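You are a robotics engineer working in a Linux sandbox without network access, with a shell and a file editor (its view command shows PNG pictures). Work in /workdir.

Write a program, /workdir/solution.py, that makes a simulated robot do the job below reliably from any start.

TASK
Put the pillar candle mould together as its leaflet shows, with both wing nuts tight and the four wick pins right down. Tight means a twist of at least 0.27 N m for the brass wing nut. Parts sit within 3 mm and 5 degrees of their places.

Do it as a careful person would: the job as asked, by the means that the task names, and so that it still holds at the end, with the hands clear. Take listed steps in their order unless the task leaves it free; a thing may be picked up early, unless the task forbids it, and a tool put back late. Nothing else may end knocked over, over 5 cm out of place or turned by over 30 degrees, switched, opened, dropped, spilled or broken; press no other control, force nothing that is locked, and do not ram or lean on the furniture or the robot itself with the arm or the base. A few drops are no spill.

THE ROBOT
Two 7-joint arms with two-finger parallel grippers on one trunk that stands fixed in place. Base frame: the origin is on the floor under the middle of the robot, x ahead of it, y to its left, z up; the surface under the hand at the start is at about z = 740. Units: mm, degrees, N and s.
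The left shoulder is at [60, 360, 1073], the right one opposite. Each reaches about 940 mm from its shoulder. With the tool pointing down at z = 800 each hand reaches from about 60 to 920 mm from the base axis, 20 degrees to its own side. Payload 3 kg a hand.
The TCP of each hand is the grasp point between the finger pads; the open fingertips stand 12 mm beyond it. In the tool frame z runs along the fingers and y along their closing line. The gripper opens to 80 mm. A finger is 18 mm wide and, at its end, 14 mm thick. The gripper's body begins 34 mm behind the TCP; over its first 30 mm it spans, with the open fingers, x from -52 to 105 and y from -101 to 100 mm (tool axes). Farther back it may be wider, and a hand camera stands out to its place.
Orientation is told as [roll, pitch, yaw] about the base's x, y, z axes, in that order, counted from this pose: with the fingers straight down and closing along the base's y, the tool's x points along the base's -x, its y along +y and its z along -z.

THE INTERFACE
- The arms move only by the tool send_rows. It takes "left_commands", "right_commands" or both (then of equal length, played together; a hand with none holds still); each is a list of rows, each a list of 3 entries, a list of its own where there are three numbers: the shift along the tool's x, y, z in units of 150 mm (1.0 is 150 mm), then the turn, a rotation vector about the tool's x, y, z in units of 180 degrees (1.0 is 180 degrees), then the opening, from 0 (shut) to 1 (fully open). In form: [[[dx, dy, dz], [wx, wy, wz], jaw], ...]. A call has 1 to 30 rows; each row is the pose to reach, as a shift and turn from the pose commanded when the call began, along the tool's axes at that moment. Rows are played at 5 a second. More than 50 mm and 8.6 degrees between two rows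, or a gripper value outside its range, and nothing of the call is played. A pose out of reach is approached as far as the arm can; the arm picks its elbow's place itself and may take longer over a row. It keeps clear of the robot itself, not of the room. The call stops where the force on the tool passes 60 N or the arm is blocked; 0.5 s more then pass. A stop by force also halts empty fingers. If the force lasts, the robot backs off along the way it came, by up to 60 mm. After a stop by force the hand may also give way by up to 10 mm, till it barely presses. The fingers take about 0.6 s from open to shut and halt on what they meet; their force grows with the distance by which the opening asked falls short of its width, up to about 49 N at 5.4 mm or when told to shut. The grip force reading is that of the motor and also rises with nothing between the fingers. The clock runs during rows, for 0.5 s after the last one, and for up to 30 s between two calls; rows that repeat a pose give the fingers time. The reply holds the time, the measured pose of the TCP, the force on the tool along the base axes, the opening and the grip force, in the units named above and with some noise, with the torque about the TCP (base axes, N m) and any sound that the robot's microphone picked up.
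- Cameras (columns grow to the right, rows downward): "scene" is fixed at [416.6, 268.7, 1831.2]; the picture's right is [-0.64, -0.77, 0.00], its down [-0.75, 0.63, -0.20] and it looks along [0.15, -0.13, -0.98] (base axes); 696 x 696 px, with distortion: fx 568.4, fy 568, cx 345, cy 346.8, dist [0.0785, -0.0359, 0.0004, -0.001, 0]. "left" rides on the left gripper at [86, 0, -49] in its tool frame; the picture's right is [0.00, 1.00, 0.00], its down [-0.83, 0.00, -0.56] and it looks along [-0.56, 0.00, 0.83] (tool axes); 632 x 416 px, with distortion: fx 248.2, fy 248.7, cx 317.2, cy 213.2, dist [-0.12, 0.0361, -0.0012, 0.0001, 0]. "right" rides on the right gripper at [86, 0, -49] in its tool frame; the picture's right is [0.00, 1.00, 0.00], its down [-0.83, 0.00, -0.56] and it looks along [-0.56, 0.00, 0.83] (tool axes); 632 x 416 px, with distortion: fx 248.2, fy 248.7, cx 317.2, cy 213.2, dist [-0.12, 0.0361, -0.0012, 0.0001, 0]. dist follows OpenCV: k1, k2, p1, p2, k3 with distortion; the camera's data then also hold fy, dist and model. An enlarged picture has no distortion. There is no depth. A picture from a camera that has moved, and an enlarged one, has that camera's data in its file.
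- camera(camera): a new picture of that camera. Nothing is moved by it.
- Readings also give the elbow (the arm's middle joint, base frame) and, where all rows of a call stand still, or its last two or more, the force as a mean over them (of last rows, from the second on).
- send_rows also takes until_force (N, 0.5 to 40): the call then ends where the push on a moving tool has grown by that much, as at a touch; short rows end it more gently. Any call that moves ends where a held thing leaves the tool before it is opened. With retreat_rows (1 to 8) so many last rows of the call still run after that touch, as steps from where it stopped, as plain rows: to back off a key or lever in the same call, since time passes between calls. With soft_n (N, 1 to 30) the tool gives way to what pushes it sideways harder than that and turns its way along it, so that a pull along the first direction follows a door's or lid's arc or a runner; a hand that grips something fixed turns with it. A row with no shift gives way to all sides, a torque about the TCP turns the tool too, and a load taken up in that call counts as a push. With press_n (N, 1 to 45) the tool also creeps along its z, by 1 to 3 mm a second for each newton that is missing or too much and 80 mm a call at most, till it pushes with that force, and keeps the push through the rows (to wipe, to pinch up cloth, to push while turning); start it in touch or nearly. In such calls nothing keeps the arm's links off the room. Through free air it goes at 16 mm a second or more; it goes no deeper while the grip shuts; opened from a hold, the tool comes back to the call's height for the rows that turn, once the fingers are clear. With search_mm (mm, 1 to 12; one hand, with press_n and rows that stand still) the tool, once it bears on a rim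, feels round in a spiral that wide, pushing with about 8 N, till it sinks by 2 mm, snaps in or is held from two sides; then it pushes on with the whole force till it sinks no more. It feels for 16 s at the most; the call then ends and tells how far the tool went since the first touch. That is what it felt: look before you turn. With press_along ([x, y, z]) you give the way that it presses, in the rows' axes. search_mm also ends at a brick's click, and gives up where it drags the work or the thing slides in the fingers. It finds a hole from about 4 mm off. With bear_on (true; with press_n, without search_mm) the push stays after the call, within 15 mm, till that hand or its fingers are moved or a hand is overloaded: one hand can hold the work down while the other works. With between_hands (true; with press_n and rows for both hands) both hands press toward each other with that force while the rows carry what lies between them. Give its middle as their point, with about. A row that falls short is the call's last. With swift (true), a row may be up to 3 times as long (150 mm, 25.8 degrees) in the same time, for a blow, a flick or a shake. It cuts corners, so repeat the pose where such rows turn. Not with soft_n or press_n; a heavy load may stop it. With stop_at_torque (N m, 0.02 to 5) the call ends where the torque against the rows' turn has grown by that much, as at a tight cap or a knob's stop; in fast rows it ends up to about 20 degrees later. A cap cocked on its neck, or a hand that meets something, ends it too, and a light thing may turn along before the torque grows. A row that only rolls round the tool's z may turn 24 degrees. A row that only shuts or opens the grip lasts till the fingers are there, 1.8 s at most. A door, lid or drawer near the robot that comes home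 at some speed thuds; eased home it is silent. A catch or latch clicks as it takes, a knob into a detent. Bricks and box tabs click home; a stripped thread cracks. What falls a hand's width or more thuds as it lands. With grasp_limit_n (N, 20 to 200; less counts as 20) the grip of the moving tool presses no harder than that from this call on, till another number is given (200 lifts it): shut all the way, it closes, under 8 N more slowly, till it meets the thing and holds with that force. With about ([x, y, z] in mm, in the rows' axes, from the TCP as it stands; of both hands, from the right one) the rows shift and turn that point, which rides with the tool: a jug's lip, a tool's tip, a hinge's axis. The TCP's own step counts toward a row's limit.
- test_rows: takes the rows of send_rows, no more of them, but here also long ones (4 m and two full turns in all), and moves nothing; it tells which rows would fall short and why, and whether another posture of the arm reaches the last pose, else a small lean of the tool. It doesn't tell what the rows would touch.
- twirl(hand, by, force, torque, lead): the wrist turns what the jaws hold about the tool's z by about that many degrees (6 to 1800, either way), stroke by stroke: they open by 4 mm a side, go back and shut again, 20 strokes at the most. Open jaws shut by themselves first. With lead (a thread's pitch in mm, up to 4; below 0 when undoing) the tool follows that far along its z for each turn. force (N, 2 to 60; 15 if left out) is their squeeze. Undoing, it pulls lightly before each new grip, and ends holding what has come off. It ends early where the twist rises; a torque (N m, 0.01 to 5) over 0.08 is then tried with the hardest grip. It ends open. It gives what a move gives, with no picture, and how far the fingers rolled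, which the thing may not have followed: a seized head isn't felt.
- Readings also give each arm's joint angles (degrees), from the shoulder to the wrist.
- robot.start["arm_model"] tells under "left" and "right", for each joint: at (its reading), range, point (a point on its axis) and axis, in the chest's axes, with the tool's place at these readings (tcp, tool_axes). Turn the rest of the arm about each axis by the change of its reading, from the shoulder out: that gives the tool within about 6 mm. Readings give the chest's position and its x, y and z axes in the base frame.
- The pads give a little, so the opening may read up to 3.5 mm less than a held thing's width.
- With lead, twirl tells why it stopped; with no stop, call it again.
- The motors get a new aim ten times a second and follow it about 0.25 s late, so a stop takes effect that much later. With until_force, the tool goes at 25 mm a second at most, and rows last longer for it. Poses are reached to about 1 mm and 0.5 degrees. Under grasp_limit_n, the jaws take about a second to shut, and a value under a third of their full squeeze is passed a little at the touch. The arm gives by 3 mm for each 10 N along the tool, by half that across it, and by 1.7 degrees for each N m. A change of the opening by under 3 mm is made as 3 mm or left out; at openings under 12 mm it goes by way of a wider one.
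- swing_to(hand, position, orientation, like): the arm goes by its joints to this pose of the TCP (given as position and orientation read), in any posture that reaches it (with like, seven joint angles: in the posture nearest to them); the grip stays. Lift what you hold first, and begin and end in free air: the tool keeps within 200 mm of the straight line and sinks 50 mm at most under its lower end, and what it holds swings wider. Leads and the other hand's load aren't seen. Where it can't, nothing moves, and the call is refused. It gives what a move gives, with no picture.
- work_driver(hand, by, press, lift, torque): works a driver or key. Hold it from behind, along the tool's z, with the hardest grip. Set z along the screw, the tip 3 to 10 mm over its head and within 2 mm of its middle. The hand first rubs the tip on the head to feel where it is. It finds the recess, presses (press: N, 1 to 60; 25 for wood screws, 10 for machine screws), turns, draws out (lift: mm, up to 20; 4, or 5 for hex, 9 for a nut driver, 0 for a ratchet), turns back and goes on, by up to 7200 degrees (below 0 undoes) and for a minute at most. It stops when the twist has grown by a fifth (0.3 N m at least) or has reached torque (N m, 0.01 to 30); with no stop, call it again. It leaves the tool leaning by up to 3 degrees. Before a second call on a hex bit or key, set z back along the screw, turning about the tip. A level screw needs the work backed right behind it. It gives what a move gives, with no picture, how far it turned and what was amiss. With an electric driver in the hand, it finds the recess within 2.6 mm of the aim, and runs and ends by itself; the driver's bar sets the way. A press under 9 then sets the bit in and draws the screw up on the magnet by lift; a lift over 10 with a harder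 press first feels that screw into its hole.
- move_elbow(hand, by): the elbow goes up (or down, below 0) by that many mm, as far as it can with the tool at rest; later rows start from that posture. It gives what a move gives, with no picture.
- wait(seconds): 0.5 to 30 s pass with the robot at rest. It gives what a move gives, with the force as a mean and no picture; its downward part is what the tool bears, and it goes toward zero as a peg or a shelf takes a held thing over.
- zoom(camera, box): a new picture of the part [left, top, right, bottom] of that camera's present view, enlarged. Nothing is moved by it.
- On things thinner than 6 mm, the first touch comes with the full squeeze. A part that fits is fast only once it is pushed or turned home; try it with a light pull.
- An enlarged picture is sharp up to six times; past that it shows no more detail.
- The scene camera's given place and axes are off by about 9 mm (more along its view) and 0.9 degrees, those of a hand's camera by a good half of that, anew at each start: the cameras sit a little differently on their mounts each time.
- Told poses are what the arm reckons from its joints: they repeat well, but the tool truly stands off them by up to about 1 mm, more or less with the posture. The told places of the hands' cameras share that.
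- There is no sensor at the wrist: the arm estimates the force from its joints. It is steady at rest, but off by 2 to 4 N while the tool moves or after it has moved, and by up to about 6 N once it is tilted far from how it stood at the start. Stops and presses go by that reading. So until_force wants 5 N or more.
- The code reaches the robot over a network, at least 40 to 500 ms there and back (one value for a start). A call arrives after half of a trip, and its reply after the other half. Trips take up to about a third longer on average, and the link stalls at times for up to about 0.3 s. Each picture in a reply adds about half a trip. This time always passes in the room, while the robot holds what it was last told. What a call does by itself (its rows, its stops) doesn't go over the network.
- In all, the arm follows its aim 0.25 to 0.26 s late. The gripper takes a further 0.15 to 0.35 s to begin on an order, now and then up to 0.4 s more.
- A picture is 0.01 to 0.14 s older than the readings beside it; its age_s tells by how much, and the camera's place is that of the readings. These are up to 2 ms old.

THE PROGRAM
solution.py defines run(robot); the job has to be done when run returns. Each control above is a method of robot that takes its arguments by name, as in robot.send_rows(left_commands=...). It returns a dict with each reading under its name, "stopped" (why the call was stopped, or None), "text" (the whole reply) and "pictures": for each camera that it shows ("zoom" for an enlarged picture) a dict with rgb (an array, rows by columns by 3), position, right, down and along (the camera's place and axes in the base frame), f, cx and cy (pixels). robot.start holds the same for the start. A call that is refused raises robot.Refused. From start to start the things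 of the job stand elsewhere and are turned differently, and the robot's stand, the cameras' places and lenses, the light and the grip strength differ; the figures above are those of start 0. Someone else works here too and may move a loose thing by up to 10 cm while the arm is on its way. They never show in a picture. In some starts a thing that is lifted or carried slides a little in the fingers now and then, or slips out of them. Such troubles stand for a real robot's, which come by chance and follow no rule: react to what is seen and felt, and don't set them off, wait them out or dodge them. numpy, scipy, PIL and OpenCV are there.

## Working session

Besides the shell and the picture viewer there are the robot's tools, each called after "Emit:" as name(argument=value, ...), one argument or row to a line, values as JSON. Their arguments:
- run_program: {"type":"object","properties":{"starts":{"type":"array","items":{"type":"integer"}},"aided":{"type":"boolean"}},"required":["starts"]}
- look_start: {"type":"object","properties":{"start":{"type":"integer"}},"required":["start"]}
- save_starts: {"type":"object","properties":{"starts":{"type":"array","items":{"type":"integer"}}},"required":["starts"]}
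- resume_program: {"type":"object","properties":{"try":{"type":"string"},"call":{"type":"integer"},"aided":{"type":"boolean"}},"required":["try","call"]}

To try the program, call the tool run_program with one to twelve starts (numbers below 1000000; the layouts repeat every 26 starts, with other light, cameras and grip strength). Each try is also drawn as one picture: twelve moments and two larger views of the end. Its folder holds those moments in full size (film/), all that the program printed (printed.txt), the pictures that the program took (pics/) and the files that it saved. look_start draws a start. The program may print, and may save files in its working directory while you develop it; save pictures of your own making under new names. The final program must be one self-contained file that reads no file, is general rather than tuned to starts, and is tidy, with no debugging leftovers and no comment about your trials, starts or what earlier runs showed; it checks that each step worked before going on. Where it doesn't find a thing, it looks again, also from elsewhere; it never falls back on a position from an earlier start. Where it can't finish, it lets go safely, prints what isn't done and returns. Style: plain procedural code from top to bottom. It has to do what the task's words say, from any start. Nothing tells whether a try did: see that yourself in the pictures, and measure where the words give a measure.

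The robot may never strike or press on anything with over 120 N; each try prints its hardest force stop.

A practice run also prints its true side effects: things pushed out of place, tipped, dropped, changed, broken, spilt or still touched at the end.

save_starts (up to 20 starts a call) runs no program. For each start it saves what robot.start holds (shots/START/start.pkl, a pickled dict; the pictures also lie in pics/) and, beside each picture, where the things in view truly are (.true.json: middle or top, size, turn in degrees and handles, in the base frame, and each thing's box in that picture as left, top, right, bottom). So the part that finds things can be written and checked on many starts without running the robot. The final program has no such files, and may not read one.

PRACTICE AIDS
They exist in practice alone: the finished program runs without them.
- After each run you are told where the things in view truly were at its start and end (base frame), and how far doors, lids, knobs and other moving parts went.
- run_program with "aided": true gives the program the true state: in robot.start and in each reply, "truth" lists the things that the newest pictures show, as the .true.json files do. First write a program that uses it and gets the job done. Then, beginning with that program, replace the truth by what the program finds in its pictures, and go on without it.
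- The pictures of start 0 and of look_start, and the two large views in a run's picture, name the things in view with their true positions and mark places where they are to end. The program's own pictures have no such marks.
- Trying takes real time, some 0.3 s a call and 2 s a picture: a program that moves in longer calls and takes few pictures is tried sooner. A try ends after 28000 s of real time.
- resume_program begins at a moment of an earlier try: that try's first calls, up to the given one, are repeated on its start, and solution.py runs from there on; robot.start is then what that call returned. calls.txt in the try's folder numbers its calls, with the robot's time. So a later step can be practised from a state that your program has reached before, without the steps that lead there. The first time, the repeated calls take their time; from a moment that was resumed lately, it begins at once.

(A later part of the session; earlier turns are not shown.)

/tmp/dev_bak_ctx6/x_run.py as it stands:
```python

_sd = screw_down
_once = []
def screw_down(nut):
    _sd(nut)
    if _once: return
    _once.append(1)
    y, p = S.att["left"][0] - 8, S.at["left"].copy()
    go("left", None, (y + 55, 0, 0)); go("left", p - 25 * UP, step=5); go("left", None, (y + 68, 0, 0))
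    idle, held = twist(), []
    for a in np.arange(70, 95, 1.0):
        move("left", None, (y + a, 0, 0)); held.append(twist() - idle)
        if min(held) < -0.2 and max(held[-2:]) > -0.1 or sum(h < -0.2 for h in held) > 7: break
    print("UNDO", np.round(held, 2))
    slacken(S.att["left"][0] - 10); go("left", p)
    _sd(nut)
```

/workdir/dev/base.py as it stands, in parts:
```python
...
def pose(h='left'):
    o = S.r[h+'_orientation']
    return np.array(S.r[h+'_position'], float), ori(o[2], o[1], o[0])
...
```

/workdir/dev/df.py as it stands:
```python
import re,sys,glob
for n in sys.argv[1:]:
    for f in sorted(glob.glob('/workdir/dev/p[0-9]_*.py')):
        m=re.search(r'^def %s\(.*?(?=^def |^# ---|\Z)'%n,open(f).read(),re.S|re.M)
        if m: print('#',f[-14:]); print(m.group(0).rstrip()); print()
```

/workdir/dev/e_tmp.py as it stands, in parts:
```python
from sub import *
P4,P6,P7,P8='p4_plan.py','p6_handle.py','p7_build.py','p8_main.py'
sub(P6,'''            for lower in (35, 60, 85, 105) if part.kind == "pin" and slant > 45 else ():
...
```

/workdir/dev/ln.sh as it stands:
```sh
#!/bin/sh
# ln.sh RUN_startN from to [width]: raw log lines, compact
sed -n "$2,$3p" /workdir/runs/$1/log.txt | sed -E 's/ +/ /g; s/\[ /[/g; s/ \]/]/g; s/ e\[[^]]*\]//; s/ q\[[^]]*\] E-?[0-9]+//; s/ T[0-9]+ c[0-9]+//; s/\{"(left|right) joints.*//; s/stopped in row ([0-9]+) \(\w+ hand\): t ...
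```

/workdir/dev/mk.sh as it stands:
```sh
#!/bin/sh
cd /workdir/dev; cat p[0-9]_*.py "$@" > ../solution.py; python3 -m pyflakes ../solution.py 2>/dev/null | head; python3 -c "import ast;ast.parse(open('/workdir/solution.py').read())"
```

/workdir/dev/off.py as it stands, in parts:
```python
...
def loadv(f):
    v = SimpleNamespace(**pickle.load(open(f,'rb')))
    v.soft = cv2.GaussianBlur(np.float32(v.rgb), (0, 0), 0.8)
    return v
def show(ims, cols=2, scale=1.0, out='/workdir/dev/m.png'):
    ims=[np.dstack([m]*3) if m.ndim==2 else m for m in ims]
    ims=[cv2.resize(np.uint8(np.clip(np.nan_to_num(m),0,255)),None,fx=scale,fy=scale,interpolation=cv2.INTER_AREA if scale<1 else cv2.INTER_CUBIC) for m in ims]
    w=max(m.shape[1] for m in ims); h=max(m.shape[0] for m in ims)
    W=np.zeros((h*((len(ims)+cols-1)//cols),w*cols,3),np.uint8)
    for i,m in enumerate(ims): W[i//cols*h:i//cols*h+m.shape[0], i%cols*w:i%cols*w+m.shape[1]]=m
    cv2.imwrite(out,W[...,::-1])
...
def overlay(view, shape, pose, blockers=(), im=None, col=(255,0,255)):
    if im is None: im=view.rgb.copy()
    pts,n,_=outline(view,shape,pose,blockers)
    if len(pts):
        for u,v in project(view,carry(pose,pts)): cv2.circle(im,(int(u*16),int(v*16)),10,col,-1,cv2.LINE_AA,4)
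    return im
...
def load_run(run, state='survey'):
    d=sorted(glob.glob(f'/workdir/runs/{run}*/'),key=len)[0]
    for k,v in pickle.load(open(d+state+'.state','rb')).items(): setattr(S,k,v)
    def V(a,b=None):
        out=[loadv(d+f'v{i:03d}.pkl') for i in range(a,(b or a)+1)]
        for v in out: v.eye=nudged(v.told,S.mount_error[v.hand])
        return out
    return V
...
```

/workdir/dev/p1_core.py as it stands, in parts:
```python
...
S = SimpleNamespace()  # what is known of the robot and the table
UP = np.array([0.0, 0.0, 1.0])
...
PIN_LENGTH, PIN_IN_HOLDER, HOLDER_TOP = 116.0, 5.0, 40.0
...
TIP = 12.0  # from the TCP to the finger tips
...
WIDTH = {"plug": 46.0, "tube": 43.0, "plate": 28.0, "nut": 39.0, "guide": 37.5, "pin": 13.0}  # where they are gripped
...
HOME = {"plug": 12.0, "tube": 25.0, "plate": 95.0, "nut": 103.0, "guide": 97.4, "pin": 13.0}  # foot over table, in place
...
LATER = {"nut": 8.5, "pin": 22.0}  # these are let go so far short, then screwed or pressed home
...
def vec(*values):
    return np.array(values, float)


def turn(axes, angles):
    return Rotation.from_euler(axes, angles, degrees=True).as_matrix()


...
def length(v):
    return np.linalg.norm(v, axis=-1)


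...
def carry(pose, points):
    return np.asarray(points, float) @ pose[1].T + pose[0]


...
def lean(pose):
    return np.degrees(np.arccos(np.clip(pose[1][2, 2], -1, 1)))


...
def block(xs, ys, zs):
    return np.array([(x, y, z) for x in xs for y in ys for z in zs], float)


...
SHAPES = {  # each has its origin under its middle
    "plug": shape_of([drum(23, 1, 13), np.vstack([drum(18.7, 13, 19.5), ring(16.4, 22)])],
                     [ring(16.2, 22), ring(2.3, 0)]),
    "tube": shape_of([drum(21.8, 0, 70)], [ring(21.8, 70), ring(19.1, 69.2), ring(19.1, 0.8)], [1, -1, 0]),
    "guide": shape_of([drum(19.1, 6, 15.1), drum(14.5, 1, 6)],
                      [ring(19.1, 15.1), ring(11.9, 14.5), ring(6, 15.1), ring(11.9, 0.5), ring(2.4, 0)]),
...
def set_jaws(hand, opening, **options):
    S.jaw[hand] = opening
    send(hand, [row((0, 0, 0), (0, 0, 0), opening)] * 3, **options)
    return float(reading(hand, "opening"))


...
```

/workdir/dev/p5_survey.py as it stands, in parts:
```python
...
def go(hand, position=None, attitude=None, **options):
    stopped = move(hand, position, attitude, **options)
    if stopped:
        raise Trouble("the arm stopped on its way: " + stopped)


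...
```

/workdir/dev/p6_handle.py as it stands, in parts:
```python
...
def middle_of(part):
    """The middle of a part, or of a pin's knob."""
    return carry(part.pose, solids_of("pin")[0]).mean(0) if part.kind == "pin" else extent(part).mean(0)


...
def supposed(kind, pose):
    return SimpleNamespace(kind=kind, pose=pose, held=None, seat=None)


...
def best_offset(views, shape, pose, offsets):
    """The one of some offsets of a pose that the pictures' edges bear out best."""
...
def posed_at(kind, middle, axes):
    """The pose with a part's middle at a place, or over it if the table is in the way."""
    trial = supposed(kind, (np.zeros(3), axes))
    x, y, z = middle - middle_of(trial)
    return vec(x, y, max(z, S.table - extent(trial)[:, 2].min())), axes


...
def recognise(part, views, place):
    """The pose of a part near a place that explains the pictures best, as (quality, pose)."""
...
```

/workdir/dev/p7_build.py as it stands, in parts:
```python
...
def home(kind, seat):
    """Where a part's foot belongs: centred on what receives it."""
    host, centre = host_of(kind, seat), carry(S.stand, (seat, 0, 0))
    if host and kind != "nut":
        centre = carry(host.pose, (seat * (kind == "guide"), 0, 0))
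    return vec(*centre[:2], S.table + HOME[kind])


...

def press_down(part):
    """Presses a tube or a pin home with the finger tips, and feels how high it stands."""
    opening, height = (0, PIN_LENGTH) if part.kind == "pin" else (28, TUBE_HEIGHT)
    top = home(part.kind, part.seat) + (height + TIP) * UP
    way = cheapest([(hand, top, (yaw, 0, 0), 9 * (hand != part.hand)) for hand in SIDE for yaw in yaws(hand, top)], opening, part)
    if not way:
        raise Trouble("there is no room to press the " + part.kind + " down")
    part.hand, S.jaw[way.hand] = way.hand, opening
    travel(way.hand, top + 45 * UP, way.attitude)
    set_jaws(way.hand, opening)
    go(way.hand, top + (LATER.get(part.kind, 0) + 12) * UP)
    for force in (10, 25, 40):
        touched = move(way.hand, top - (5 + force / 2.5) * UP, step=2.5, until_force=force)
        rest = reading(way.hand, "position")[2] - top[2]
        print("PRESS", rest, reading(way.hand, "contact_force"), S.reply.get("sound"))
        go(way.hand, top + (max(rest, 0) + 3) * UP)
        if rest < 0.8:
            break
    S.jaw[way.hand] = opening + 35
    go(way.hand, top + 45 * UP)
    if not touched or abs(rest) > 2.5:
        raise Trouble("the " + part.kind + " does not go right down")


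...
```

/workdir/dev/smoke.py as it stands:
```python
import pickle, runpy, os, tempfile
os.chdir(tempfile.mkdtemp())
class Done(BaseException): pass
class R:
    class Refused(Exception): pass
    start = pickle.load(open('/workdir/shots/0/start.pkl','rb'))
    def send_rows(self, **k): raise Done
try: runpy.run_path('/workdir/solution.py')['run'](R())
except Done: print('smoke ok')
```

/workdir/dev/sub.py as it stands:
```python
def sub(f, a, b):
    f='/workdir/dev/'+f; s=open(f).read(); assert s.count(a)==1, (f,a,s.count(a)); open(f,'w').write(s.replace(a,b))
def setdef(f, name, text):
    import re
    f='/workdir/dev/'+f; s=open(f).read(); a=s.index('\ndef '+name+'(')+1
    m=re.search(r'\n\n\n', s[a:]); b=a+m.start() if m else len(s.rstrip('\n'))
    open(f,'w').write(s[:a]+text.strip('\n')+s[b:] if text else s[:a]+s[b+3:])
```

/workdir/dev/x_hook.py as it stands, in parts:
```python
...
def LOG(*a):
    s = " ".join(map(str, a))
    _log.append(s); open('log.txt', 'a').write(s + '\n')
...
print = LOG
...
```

View /workdir/dev/m.png

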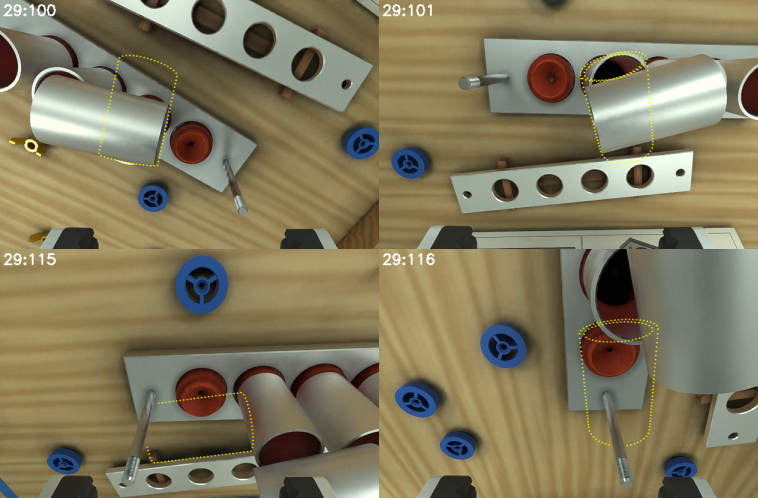

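```bash
cd /workdir/dev; python3 df.py recognise examine colouring confirm; cat rt.py | head -40; sed -n 1,200p p6_handle.py | grep -n "^def "
```

```text
# v/p6_handle.py
def recognise(part, views, place):
    """The pose of a part near a place that explains the pictures best, as (quality, pose)."""
    kind, blockers, reach = part.kind, rods(S.stand), 6 if part.kind == "pin" else 12
    colours, found = [colouring(part, view) for view in views], []
    for poses in guesses(kind, views, colours, place):
        for guess in sorted(poses, key=lambda pose: -support(views, SHAPES[kind], pose, blockers, reach))[:10]:
            trial = supposed(kind, guess)
            screens = [piece for piece in silhouettes(part) if any(in_front(view, piece, trial) for view in views)]
            pose, quality, _ = fit(views, visible_shape(trial), guess, (8, 8, 8, 12, 12, 12), reach, blockers + screens)
            solids = [carry(pose, solid) for solid in solids_of(kind)]
            if kind not in ("tube", "plate"):
                inside = [colour[cover(view, solids[:1], 0)] for view, colour in zip(views, colours)]
                quality *= ramp(min(pixels.sum() / max(len(pixels), 1) for pixels in inside), 0.05, 0.25)
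            quality *= not taken(part, middle_of(supposed(kind, pose)))
            found.append((quality - max(S.table - 1.5 - np.vstack(solids)[:, 2].min(), 0) / 20, pose))
        if max(quality for quality, _ in found) > 0.72:
            break
    return max(found, key=lambda entry: entry[0])

# v/p6_handle.py
def examine(part, place):
    """Looks closely at a place from two sides. Returns whether the part is near it, in whatever posture."""
    for _ in range(2):
        views = []
        for vantage in vantages("left", place) or vantages("right", place):
            S.jaw[vantage.hand] = 80
            travel(vantage.hand, vantage.position, vantage.attitude)
            views.append(look(vantage.hand, place, {"plate": 160, "pin": 120}.get(part.kind, 85)))
        quality, pose = recognise(part, views, place) if views else (0, part.pose)
        aimed, place = place, middle_of(supposed(part.kind, pose))
        print("EXAMINE", part.kind, quality, place, lean(pose))
        if quality > 0.8 or quality < 0.5 or length(place - aimed) < 25:
            break
    if quality < 0.6:
        return False
    part.pose = stood_on_table(pose) if lean(pose) < 5 and pose[0][2] < S.table + 4 and part.kind != "pin" else pose
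    return True

# v/p6_handle.py
def colouring(part, view):
    """Where a picture shows a part's colour that no other part of its kind accounts for."""
    others = [carry(other.pose, solid) for other in S.parts for solid in solids_of(other.kind)
              if other.kind == part.kind and other is not part and other.sure]
    return colour_match(part.kind, *hues(view, np.log(view.soft + 12))) * ~(view.hidden | cover(view, others, 3))

# v/p6_handle.py
def confirm(part):
    """Looks how a part has come to lie where it was put."""
    if not examine(part, vec(*middle_of(part)[:2], S.table + PATCH[part.kind])):
        raise Trouble("the " + part.kind + " did not stay where it was put")
    part.sure = True

# rt.py run start[:kind] ... : re-run recognise on logged examines; results in rt_<run>_<start>.pkl
exec(open('/workdir/dev/off.py').read())
import sys,re,time,os
def cases(run):
    load_run(run,'end'); d=f'/workdir/runs/{run}/'; L=open(d+'log.txt').read(); out=[]
    for m in re.finditer(r'recognise (\w+) v\[(\d+), (\d+)\] at \[([^\]]*)\]\nEXAMINE \w+ ([\d.]+)',L):
        place=vec(*map(float,m[4].split()))
        if not any(o[0]==m[1] and length(o[3]-place)<12 for o in out): out.append((m[1],int(m[2]),int(m[3]),place,float(m[5])))
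    return d,out
if __name__=='__main__':
  ims=[]
  for a in sys.argv[2:]:
    s,*k=a.split(':'); d,cs=cases(f'{sys.argv[1]}_start{s}'); keep=[p for p in S.parts if p.kind=='pin' and p.hand is None]
    for kind,i,j,place,q0 in cs:
        if k and kind not in k and str(i) not in k: continue
        S.parts=keep; V=[loadv(d+f'v{n:03d}.pkl') for n in (i,j)]; t=time.time(); part=SimpleNamespace(kind=kind)
        q,pose=recognise(part,V,place+(0 if int(sys.argv[1])>42 else 22 if kind=='tube' else 4)*UP); part.pose=pose
        print(f'{s}:{i} {kind} {q0:.2f}>{q:.2f} l{lean(pose):.0f} z{extent(part)[:,2].min()-S.table:.0f}',end='; ',flush=True)
        im=overlay(V[0],SHAPES[kind],pose,(),None,(255,0,255) if q>0.6 else (255,255,0)); cv2.putText(im,f'{s}:{i} {kind} {q:.2f}',(5,35),0,1.1,(255,255,255),2)
        pickle.dump(im,open(f'/tmp/rt_{s}_{i}.pkl','wb'))
    print(f'({time.time()-t:.0f}s)')
5:def extent(part):
9:def middle_of(part):
14:def in_front(view, piece, part):
19:def in_holder(pose):
23:def supposed(kind, pose):
27:def visible_shape(part):
41:def sight(part, views, spread, reach, axes=np.eye(3), needed=0.5):
51:def postures(kind):
65:def colouring(part, view):
72:def patches(kind, views, colours, points):
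83:def best_offset(views, shape, pose, offsets):
95:def posed_at(kind, middle, axes):
102:def guesses(kind, views, colours, place):
119:def recognise(part, views, place):
139:def taken(part, place):
145:def stood_on_table(pose):
149:def examine(part, place):
168:def confirm(part):
175:def gripped(part, hand):
180:def check_load(part):
196:def lowest_tip(attitude):
```

```bash
cd /workdir/dev; python3 df.py postures patches best_offset posed_at guesses; cat x_run.py | head -70; cat final.sh
```

```text
# v/p6_handle.py
def postures(kind):
    """The ways that a part may stand, lie or lean, as rotations."""
    step = 9 if kind == "pin" else 22.5
    slants = np.arange(step, {"pin": 118, "tube": 91}.get(kind, 179), step)
    axes = [(yaw, slant) for slant in slants for yaw in np.arange(0, 360, step / np.sin(np.radians(slant)))]
    if kind == "plate":
        return turn("ZYZ", [(yaw, 0, 0) for yaw in range(-178, 1, 2)])
    if kind == "nut":
        ways = [(yaw, slant, 0) for slant in (0, 180) for yaw in range(0, 180, 15)]
        ways += [(yaw, 90, roll) for yaw in range(0, 360, 15) for roll in (71, 90, 109)]
        return turn("ZYZ", ways + [(*axis, roll) for axis in axes[::2] for roll in (0, 45, 90, 135)])
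    return turn("ZYZ", [(*axis, 0) for axis in [(0, 0)] + axes + [(0, 180)] * (kind in ("plug", "guide"))])

# v/p6_handle.py
def patches(kind, views, colours, points):
    """How plainly the two best pictures show a patch of a part's colour and size at each of these points."""
    scores = []
    for view, colour in zip(views, colours):
        radius = PATCH[kind] * view.lens["f"] / np.percentile(length(points - view.eye[0]), 20)
        patch = cv2.GaussianBlur(colour, (0, 0), 0.6 * radius) - cv2.GaussianBlur(colour, (0, 0), 1.5 * radius)
        u, v = np.int32(project(view, points).round().clip(-1, patch.shape[::-1])).T
        scores.append(np.pad(patch, (0, 1))[v, u])
    return np.sort(scores, axis=0)[-2:].sum(0)

# v/p6_handle.py
def best_offset(views, shape, pose, offsets):
    """The one of some offsets of a pose that the pictures' edges bear out best."""
    votes = np.zeros(len(offsets))
    for view in views:
        edge, normals, shades = (values[::3] for values in outline(view, shape, pose, ()))
        if len(edge) >= 10:
            step = 1.4 * scale_at(view, carry(pose, edge))
            pixels = project(view, np.vstack(carry(pose, edge) + offsets[:, None])).reshape(len(offsets), -1, 2)
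            votes += np.sqrt(contrast(cv2.GaussianBlur(view.soft, (0, 0), 0.6 * step), pixels, normals * step, shades)).mean(1)
    return offsets[votes.argmax()]

# v/p6_handle.py
def posed_at(kind, middle, axes):
    """The pose with a part's middle at a place, or over it if the table is in the way."""
    trial = supposed(kind, (np.zeros(3), axes))
    x, y, z = middle - middle_of(trial)
    return vec(x, y, max(z, S.table - extent(trial)[:, 2].min())), axes

# v/p6_handle.py
def guesses(kind, views, colours, place):
    """Sets of poses near a place for a part that is looked for, the likeliest set first."""
    if kind in ("plate", "tube"):  # bare metal has no colour of its own
        poses = [posed_at(kind, place, axes) for axes in postures(kind)]
        yield poses
        offsets = block(range(-54, 55, 3), range(-54, 55, 3), range(-16, 33, 8))
        yield [(pose[0] + best_offset(views, SHAPES[kind], pose, offsets), pose[1]) for pose in poses]
        return
    points = block(place[0] + np.arange(-90, 91, 3), place[1] + np.arange(-90, 91, 3), S.table + np.arange(5, 150, 3))
    for _ in range(3):
        patch = points[(patches(kind, views, colours, points) * (1 - length(points - place) / 300)).argmax()]
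        yield [posed_at(kind, patch, axes) for axes in postures(kind)]
        blobs = [cv2.connectedComponents(np.uint8(colour > 0.2))[1] for colour in colours]
        colours = [colour * ~np.isin(blob, blob[cover(view, [patch + ring(PATCH[kind], 0)], 0)])
                   for view, colour, blob in zip(views, colours, blobs)]



_tn = tighten_nuts
def tighten_nuts():
    save_state('snug')
    if _drops: S.tight = True
    else: _tn()
for _f in 'unwind audit_loose_parts'.split(): wrap_log(_f)
LIMIT[:] = 4800, 9
_drops, _due = {}, {}
_pk = pick
def pick(part, grip):
    _due.clear(); r = _pk(part, grip)
    if r and _drops.get(part.kind, 0) > 0 and lean(part.pose) < 10 and _rng.uniform() < 0.6:
        _drops[part.kind] -= 1; _due.update(part=part, t=S.reply['clock'] + _rng.uniform(0.8, 4.5))
    return r
_send2 = send
def send(hand, rows, **o):
    if _due and _due['part'].held is not None and _due['part'].hand == hand:
        k = max(int((_due['t'] - S.reply['clock']) * 5), 0)
        if k < len(rows):
            LOG('DROP', _due['part'].kind, k, len(rows)); rows = rows[:k] + [[*r[:2], (WIDTH[_due['part'].kind] + 10) / 80] for r in rows[k:] + rows[-1:] * 2]; _due.clear()
    return _send2(hand, rows, **o)
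def aftercheck():
    for hand in SIDE:
        nut = occupant('nut', -RODS[-1] * SIDE[hand]); place = home('nut', nut.seat); was = heading(nut.pose[1][:, 0])
        nut.hand, S.jaw[hand] = hand, NUT_OPENING; end = bearing(hand, place) - (150 if hand == "left" else 75)
        travel(hand, place + 60 * UP, (end, 0, 0))
        LOG('AFTER seen', seen_in_place(nut, None, 8.5), nut.pose[0] - place, was, heading(nut.pose[1][:, 0]))
        touch = end + 40 + (heading(nut.pose[1][:, 0]) - WING_PLAY - end - 40) % 180
        go(hand, None, (touch + 20, 0, 0), swing=23); go(hand, place + 24 * UP, step=5, until_force=10); go(hand, None, (touch + 7, 0, 0))
        out, t0 = [], reading(hand, 'torque')[2]
        for i in range(14):
            move(hand, None, (S.att[hand][0] - 1.5, 0, 0), rest=0); t = reading(hand, 'torque')[2] - t0
            out.append(f"{tool_attitude(hand)[0] - touch:.0f}:{t:.2f}")
            if t > 0.35: break
        move(hand, None, (touch + 10, 0, 0)); move(hand, None, (touch + 10, 0, 0)); go(hand, place + 60 * UP); go(hand, None, (end, 0, 0))
        LOG('AFTER', ' '.join(out), seen_in_place(nut, None, 8.5), heading(nut.pose[1][:, 0])); park(hand)
_sv = survey
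def survey():
    _sv()
    if S.stand[0][1] > 290: _drops.clear()
_ae = arm_error
def arm_error(part, seat, view):
    if part.kind == 'pin' and _drops.pop('pindown', 0): raise Trouble('forced pin set-down')
    return _ae(part, seat, view)
_full = run
def run(robot):
    global _rng
    _rng = np.random.default_rng(int(abs(sum(robot.start['left_position'])) * 10) + SEED)
    if DROPS: _drops.update(plug=1, tube=2, nut=1, guide=1, pin=1, pindown=1, plate=int(_rng.uniform() < 0.3)); LIMIT[1] = 22
    _full(robot)
    if AFTER and not _drops and S.tight:
        try: aftercheck()
        except (SystemError, Trouble) as e: LOG("AFTER stopped:", e)
SEED, AFTER = 200, True
DROPS = True
#!/bin/sh
cd /workdir/dev; cat p[0-9]_*.py | grep -v -E '^\s*print\("[A-Z]{2,}' > ../solution.py; python3 -m pyflakes ../solution.py 2>/dev/null | head; python3 -c "import ast;ast.parse(open('/workdir/solution.py').read())"; wc ../solution.py
```

```bash
cd /workdir/dev; cat > t40.py <<'E'
exec(open('/workdir/dev/off.py').read())
import time
load_run('054_start29','end'); d='/workdir/runs/054_start29/'
T=[p for p in S.parts if p.kind=='tube']
for p in T: print(p.pose[0].round(),p.seat,p.sure)
part=min(T,key=lambda p:length(p.pose[0]-vec(675.94,96.33,776.96)))
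V=[loadv(d+f'v{n:03d}.pkl') for n in (100,101)]
for pl in ((708,112,827),(700.6,151,820.5),tuple(carry(S.stand,(-27,0,117)))):
    t=time.time(); q,pose=recognise(part,V,vec(*pl)); print(np.round(pl),round(q,2),middle_of(supposed('tube',pose)).round(),round(lean(pose)),round(time.time()-t))
E
python3 t40.py
```

```text
[696. 256. 756.] -81.0 True
[683. 151. 756.] None False
[690. 204. 756.] -27.0 True
[795.  33. 755.] None False
[708 112 827] 0.34 [693. 161. 851.] 92 9
[701. 151. 820.] 0.38 [739. 154. 838.] 93 9
[689. 204. 848.] 0.93 [699. 254. 864.] 11 9
```

```bash
cd /workdir/dev; cat > t40.py <<'E'
exec(open('/workdir/dev/off.py').read())
import time
load_run('054_start29','end'); d='/workdir/runs/054_start29/'
T=[p for p in S.parts if p.kind=='tube']
T[1].sure=True; T[1].seat=27.0; part=T[3]
V=[loadv(d+f'v{n:03d}.pkl') for n in (100,101)]; ims=[]
for pl in ((708,112,827),(700.6,151,820.5),(693,159,846)):
    t=time.time(); q,pose=recognise(part,V,vec(*pl)); print(np.round(pl),round(q,2),middle_of(supposed('tube',pose)).round(),round(lean(pose)),round(time.time()-t))
    ims+=[overlay(v,SHAPES['tube'],pose,(),None,(255,0,255)) for v in V]
show(ims,2,0.5)
E
python3 t40.py; python3 df.py taken in_front support
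```

```text
[708 112 827] 0.34 [693. 161. 851.] 92 9
[701. 151. 820.] 0.38 [739. 154. 838.] 93 9
[693 159 846] 0.82 [694. 163. 848.] 91 2
# v/p6_handle.py
def taken(part, place):
    """Whether another part of the same kind is known to be at a place, and not just under it."""
    offsets = [place - middle_of(other) for other in S.parts if other.kind == part.kind and other is not part and other.sure]
    return any(length(offset[:2]) < PATCH[part.kind] and offset[2] < PATCH[part.kind] / 2 for offset in offsets)

# v/p6_handle.py
def in_front(view, piece, part):
    points = extent(part)
    return piece[:, 2].max() > points[:, 2].max() - 8 and length(piece - view.eye[0]).min() < length(points - view.eye[0]).min()

# v/p2_vision.py
def support(views, shape, pose, blockers, reach):
    """How well the pictures' edges bear out a shape within reach of a pose."""
    votes = 0
    for view in views:
        edge, normals, shades = outline(view, shape, pose, blockers)
        if len(edge) >= 10:
            edge = carry(pose, edge)
            votes += best_shift(view, project(view, edge), normals, shades, reach * scale_at(view, edge))[1]
    return votes
```

View /workdir/dev/m.png

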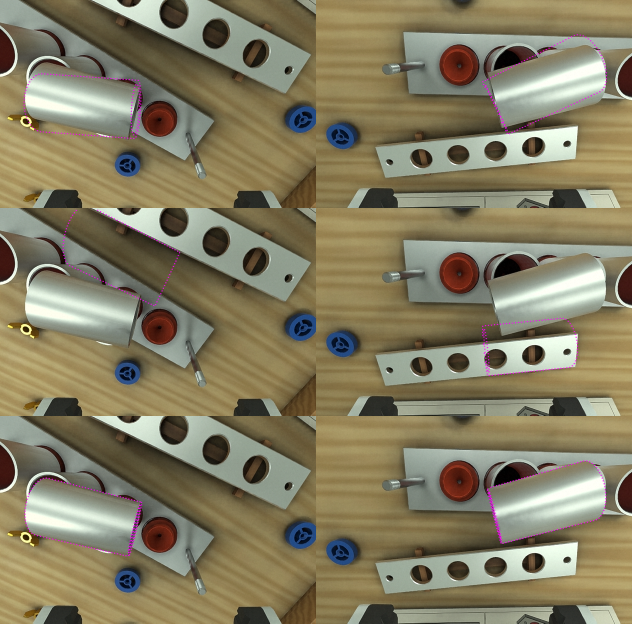

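```bash
cd /workdir/dev; python3 - <<'E'
from sub import *
sub('p6_handle.py','''        yield poses
        offsets =''','''        yield poses
        atop = carry(S.stand, block(range(-90, 91, 3), range(-9, 10, 3), [HOME["plate"] + WIDTH["tube"] / 2]))
        atop = atop[length(atop - place) < 80]
        if kind == "tube" and len(atop):
            lying = [posed_at(kind, atop[0], axes) for axes in turn("ZY", [(yaw, 90) for yaw in range(0, 180, 10)])]
            yield [(pose[0] + best_offset(views, SHAPES[kind], pose, atop - atop[0]), pose[1]) for pose in lying]
        offsets =''')
sub('p7_build.py','''def press_down(part):''','''def joggle_pin(hand, top):
    """Lifts a pin that has stuck short of its place a little, so that its tip can seek the hole anew."""
    set_jaws(hand, WIDTH["pin"] + 11)
    go(hand, top - 11 * UP, step=3, until_force=10)
    set_jaws(hand, 0)
    go(hand, top - 4 * UP, step=3)
    set_jaws(hand, WIDTH["pin"] + 11)


def press_down(part):''')
sub('p7_build.py','''            break
    S.jaw[way.hand] = opening + 35''','''            break
    if part.kind == "pin" and 2.5 < rest < LATER["pin"]:
        joggle_pin(way.hand, top + rest * UP)
    S.jaw[way.hand] = opening + 35''')
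E
cat > t40.py <<'E'
exec(open('/workdir/dev/off.py').read())
import time
load_run('054_start29','end'); d='/workdir/runs/054_start29/'
T=[p for p in S.parts if p.kind=='tube']
T[1].sure=True; T[1].seat=27.0; part=T[3]
for ns,pl in (((100,101),(708,112,827)),((100,101),(700.6,151,820.5)),((126,127),(728,176,827)),((93,94),(676,96,760))):
    V=[loadv(d+f'v{n:03d}.pkl') for n in ns]
    t=time.time(); q,pose=recognise(part,V,vec(*pl)); print(np.round(pl),round(q,2),middle_of(supposed('tube',pose)).round(),round(lean(pose)),round(time.time()-t))
E
python3 t40.py
```

```text
[708 112 827] 0.87 [694. 163. 848.] 89 4
[701. 151. 820.] 0.88 [694. 163. 848.] 89 4
[728 176 827] 0.43 [775. 177. 810.] 88 11
[676  96 760] 0.39 [679.  82. 756.] 82 9
```

```bash
cd /workdir/dev; grep -n "passed its\|leant on" /workdir/runs/054_*/log.txt | cut -c15-60; grep -n "Setback" /workdir/runs/054_start63/log.txt | head -3 | cut -c1-200; grep -n "no room to put" /workdir/runs/054_start32/log.txt
```

```text
054_start63/log.txt:78:    l 4r e[0.24 0.36 3.
054_start63/log.txt:79:Setback: the arm stoppe
054_start63/log.txt:183:    l 7r e[ 0.47 -0.04
054_start63/log.txt:185:    l 3r e[-0.4  0.2  
79:Setback: the arm stopped on its way: stopped in row 4 (left hand): the force on the tool passed its limit at 60 N (the readings are from after the stop); the commanded pose is now the measured one
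263:Setback: the grip on the nut failed
315:Setback: the tube has left the fingers
792:Setback: there is no room to put the nut down
795:While putting down: there is no room to put the nut down
```

```bash
cd /workdir/dev; ./ln.sh 054_start63 66 79 140; echo; ./ln.sh 054_start63 176 190 140; echo;  ./ln.sh 054_start32 780 800 140
```

```text
=== plug -81.0 t116.4 T158
pick plug@[570.25 229.43 734.2] namespace(hand='left', position=array([5
 l 4r p[570.2 228.4 840.6] a[-9.8 -0.3 0.1] F[-1.3 1.8 -0.4] Tz-0.07 o59.5 g0.1 t122.4 
 l 2r p[570.9 229.7 822.8] a[-9.3 -0.1 0.1] F[-1.7 0.6 -0.3] Tz0.08 o59.5 g0.0 t124.2 
 fit plug v25 q0.94 n144 d[0.1 0.43 -0.] r[0.02 0.06 -0.36]
 l 3r p[570.2 230.5 777.4] a[-9.3 -0.1 0.1] F[-1. 0.5 0.5] Tz0.0 o59.5 g0.1 t125.6 
 l 5r p[569.9 230.6 752.2] a[-9.3 -0.1 0.1] F[-1.3 1. 1.2] Tz0.01 o59.5 g0.1 t127.3 {'uf': 10} 
 l 3r p[570.4 230.2 752.4] a[-9.3 -0.1 0.1] F[-2.4 1.3 0.3] Tz0.08 o32.6 g24.4 t129.4 {'grasp_limit_n': 200} 
insert plug@[570.34 229.86 734.2] -81.0 -107.06
 l 7r p[569.8 229.9 890.8] a[-9.3 -0.1 0.1] F[-0.7 1.4 -1.] Tz0.02 o32.6 g24.2 t131.6 
DROP plug 8 14
 l 16r p[684.5 271.3 890.5] a[-106.9 -0.2 0.4] F[-1.4 1. 0.] Tz0.08 o56.4 g0.0 t135.4 
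 l 4r p[685. 271.8 783.6] a[-107.3 -0. 0.2] F[-0.6 0.5 -1.3] Tz0.03 o0.0 g0.0 t136.8 !4 passed its limit at 60 
Setback: the arm stopped on its way: !4 passed its limit at 60 N (the readings are from after the stop); the commanded pose is now the measu

 l 5r p[411.1 378.5 840.5] a[-92. -0.2 0.1] F[0.1 0.7 -0.8] Tz0.07 o31.6 g27.2 t264.6 
 l 9r p[687.9 216.9 839.7] a[-64.1 -0.2 0.1] F[-0.9 0.5 0.1] Tz-0.04 o31.6 g27.8 t267.2 
 l 3r p[687.4 217.4 780.8] a[-64. -0.2 0.1] F[-0.6 1.3 -0.3] Tz0.04 o31.6 g27.5 t270.4 {'uf': 15} 
 fit plug v45 q0.96 n69 d[0.58 -0.34 -0.23] r[0.08 -0.17 0.51]
 fit stand v45 q0.82 n98 d[-0.34 0.43 -0.] r[-0. 0. -0.]
ARM [-0.34 0.43 -0.] 0.81
 l 2r p[686.7 218.1 772.9] a[-63.7 -0.1 -0.2] F[-0.5 0.7 -0.7] Tz-0.02 o31.6 g26.9 t271.6 
 l 7r p[687.6 218.4 764.9] a[-63.7 -0.2 -0.2] F[0.2 0.4 1.1] Tz0.17 o31.6 g27.9 t273.3 {'uf': 8} !6 passed its limit at 60 
REST plug -0.40 [0.2 0.4 1.1]
 l 3r p[687.2 218.6 765.7] a[-63.7 -0.1 -0.1] F[-0.5 0.1 0.1] Tz-0.03 o47.3 g0.1 t274.5 !1 passed its limit at 60 
 l 4r p[687.3 218.6 825.1] a[-63.7 -0.1 -0.2] F[-0.2 1.4 0.1] Tz0.18 o56.8 g0.1 t275.9 
 fit plug v46 q0.82 n124 d[0.68 0.31 -0.14] r[0.18 0.18 -0.15]
=== plug 27.0 t275.9 T346
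pick plug@[578.06 340.5 734.2] namespace(hand='left', position=array([5
 l 4r p[687.3 218.6 885.7] a[-63.7 -0.1 -0.2] F[0. 1.5 0.2] Tz0.01 o59.8 g0.1 t277.9 

 l 11r p[481.1 357.5 844.1] a[-60.8 0.1 0.1] F[-0.9 -0.9 -0.6] Tz0.02 o51.8 g0.1 t1233.4 
 l 5r p[480.6 357.7 843.4] a[-60.9 -30.1 0.2] F[1.7 -1.3 0.8] Tz0.09 o51.8 g0.0 t1235.2 
 l 2r p[480.4 357.7 818.4] a[-60.9 -30. 0.2] F[0. -0.8 1.8] Tz0.0 o51.8 g0.1 t1236.5 
 fit nut v151 q0.97 n71 d[0.49 -0.42 -0.09] r[1.39 1.28 0.7]
pick nut@[480.15 359. 753.4] namespace(hand='left', position=array([4
 l 2r p[481.6 356.1 818.1] a[-60.1 -24.9 -0.1] F[-0.5 -0.3 1.3] Tz0.08 o51.8 g0.0 t1238.3 
 l 2r p[481.7 356.2 818.1] a[-60.2 -25. -0.1] F[-0.5 -0.4 1.3] Tz0.08 o51.8 g0.0 t1239.5 
 fit nut v152 q1.00 n72 d[0.1 -0.13 -0.03] r[-0.01 0.25 -0.32]
 l 3r p[481.2 356.8 773.3] a[-60.7 -25. -0.1] F[1. -0.2 0.7] Tz-0.11 o51.8 g0.0 t1241.5 
 l 5r p[481.8 357.2 747.6] a[-60.7 -25. -0.1] F[0.3 -1.2 0.1] Tz0.11 o51.8 g0.0 t1243.6 {'uf': 10} 
 l 3r p[481.7 357.1 747.6] a[-60.7 -25. -0.1] F[0.3 -1.3 0.2] Tz0.12 o38.9 g16.0 t1246.0 {'grasp_limit_n': 20} 
set_down nut@[480.26 358.88 753.38]
Setback: there is no room to put the nut down
clear_hand left
set_down nut@[480.63 359.09 753.38]
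While putting down: there is no room to put the nut down
 l 2r p[481.6 357.1 747.6] a[-60.7 -25. -0.1] F[0.7 -0.9 0.2] Tz0.09 o38.9 g17.6 t1249.7 {'uf': 8} !2 changed by as much as w 
 l 3r p[481.6 357. 747.5] a[-60.7 -25. -0.1] F[1. -1.1 0.4] Tz0.07 o46.9 g0.0 t1251.6 
 l 9r p[480.9 356.7 902.1] a[-60.7 -24.9 0.] F[1.3 -1.4 0.9] Tz-0.02 o46.9 g0.1 t1254.2 
clear_hand right
 r 3r p[380.4 -519.6 1101.5] a[0.1 0. 0.] F[-1.6 -1.9 1.6] Tz0.05 o79.9 g0.0 t1257.0 
```

```bash
cd /workdir/dev; python3 - <<'E'
from sub import *
sub('x_run.py','''SEED, AFTER = 200, True
DROPS = True''','''_pd = press_down
def press_down(part):
    _pd(part)
    if JOGGLE and part.kind == 'pin' and part.seat == 81.0 and JOGGLE.pop():
        top = home('pin', part.seat) + (PIN_LENGTH + TIP) * UP
        go(part.hand, top + 3 * UP); LOG('JOGGLE'); joggle_pin(part.hand, top); go(part.hand, top + 45 * UP); _pd(part)
_tu = true_up_camera
def true_up_camera(hand):
    b = S.mount_error[hand].copy(); _tu(hand); LOG('TRUEUP', (S.mount_error[hand] - b)[:3])
JOGGLE = [True]
SEED, AFTER = 200, False
DROPS = False''')
E
./mk.sh x_hook.py x_run.py; python3 smoke.py 2>&1 | tail -3
```

```text
smoke ok
```

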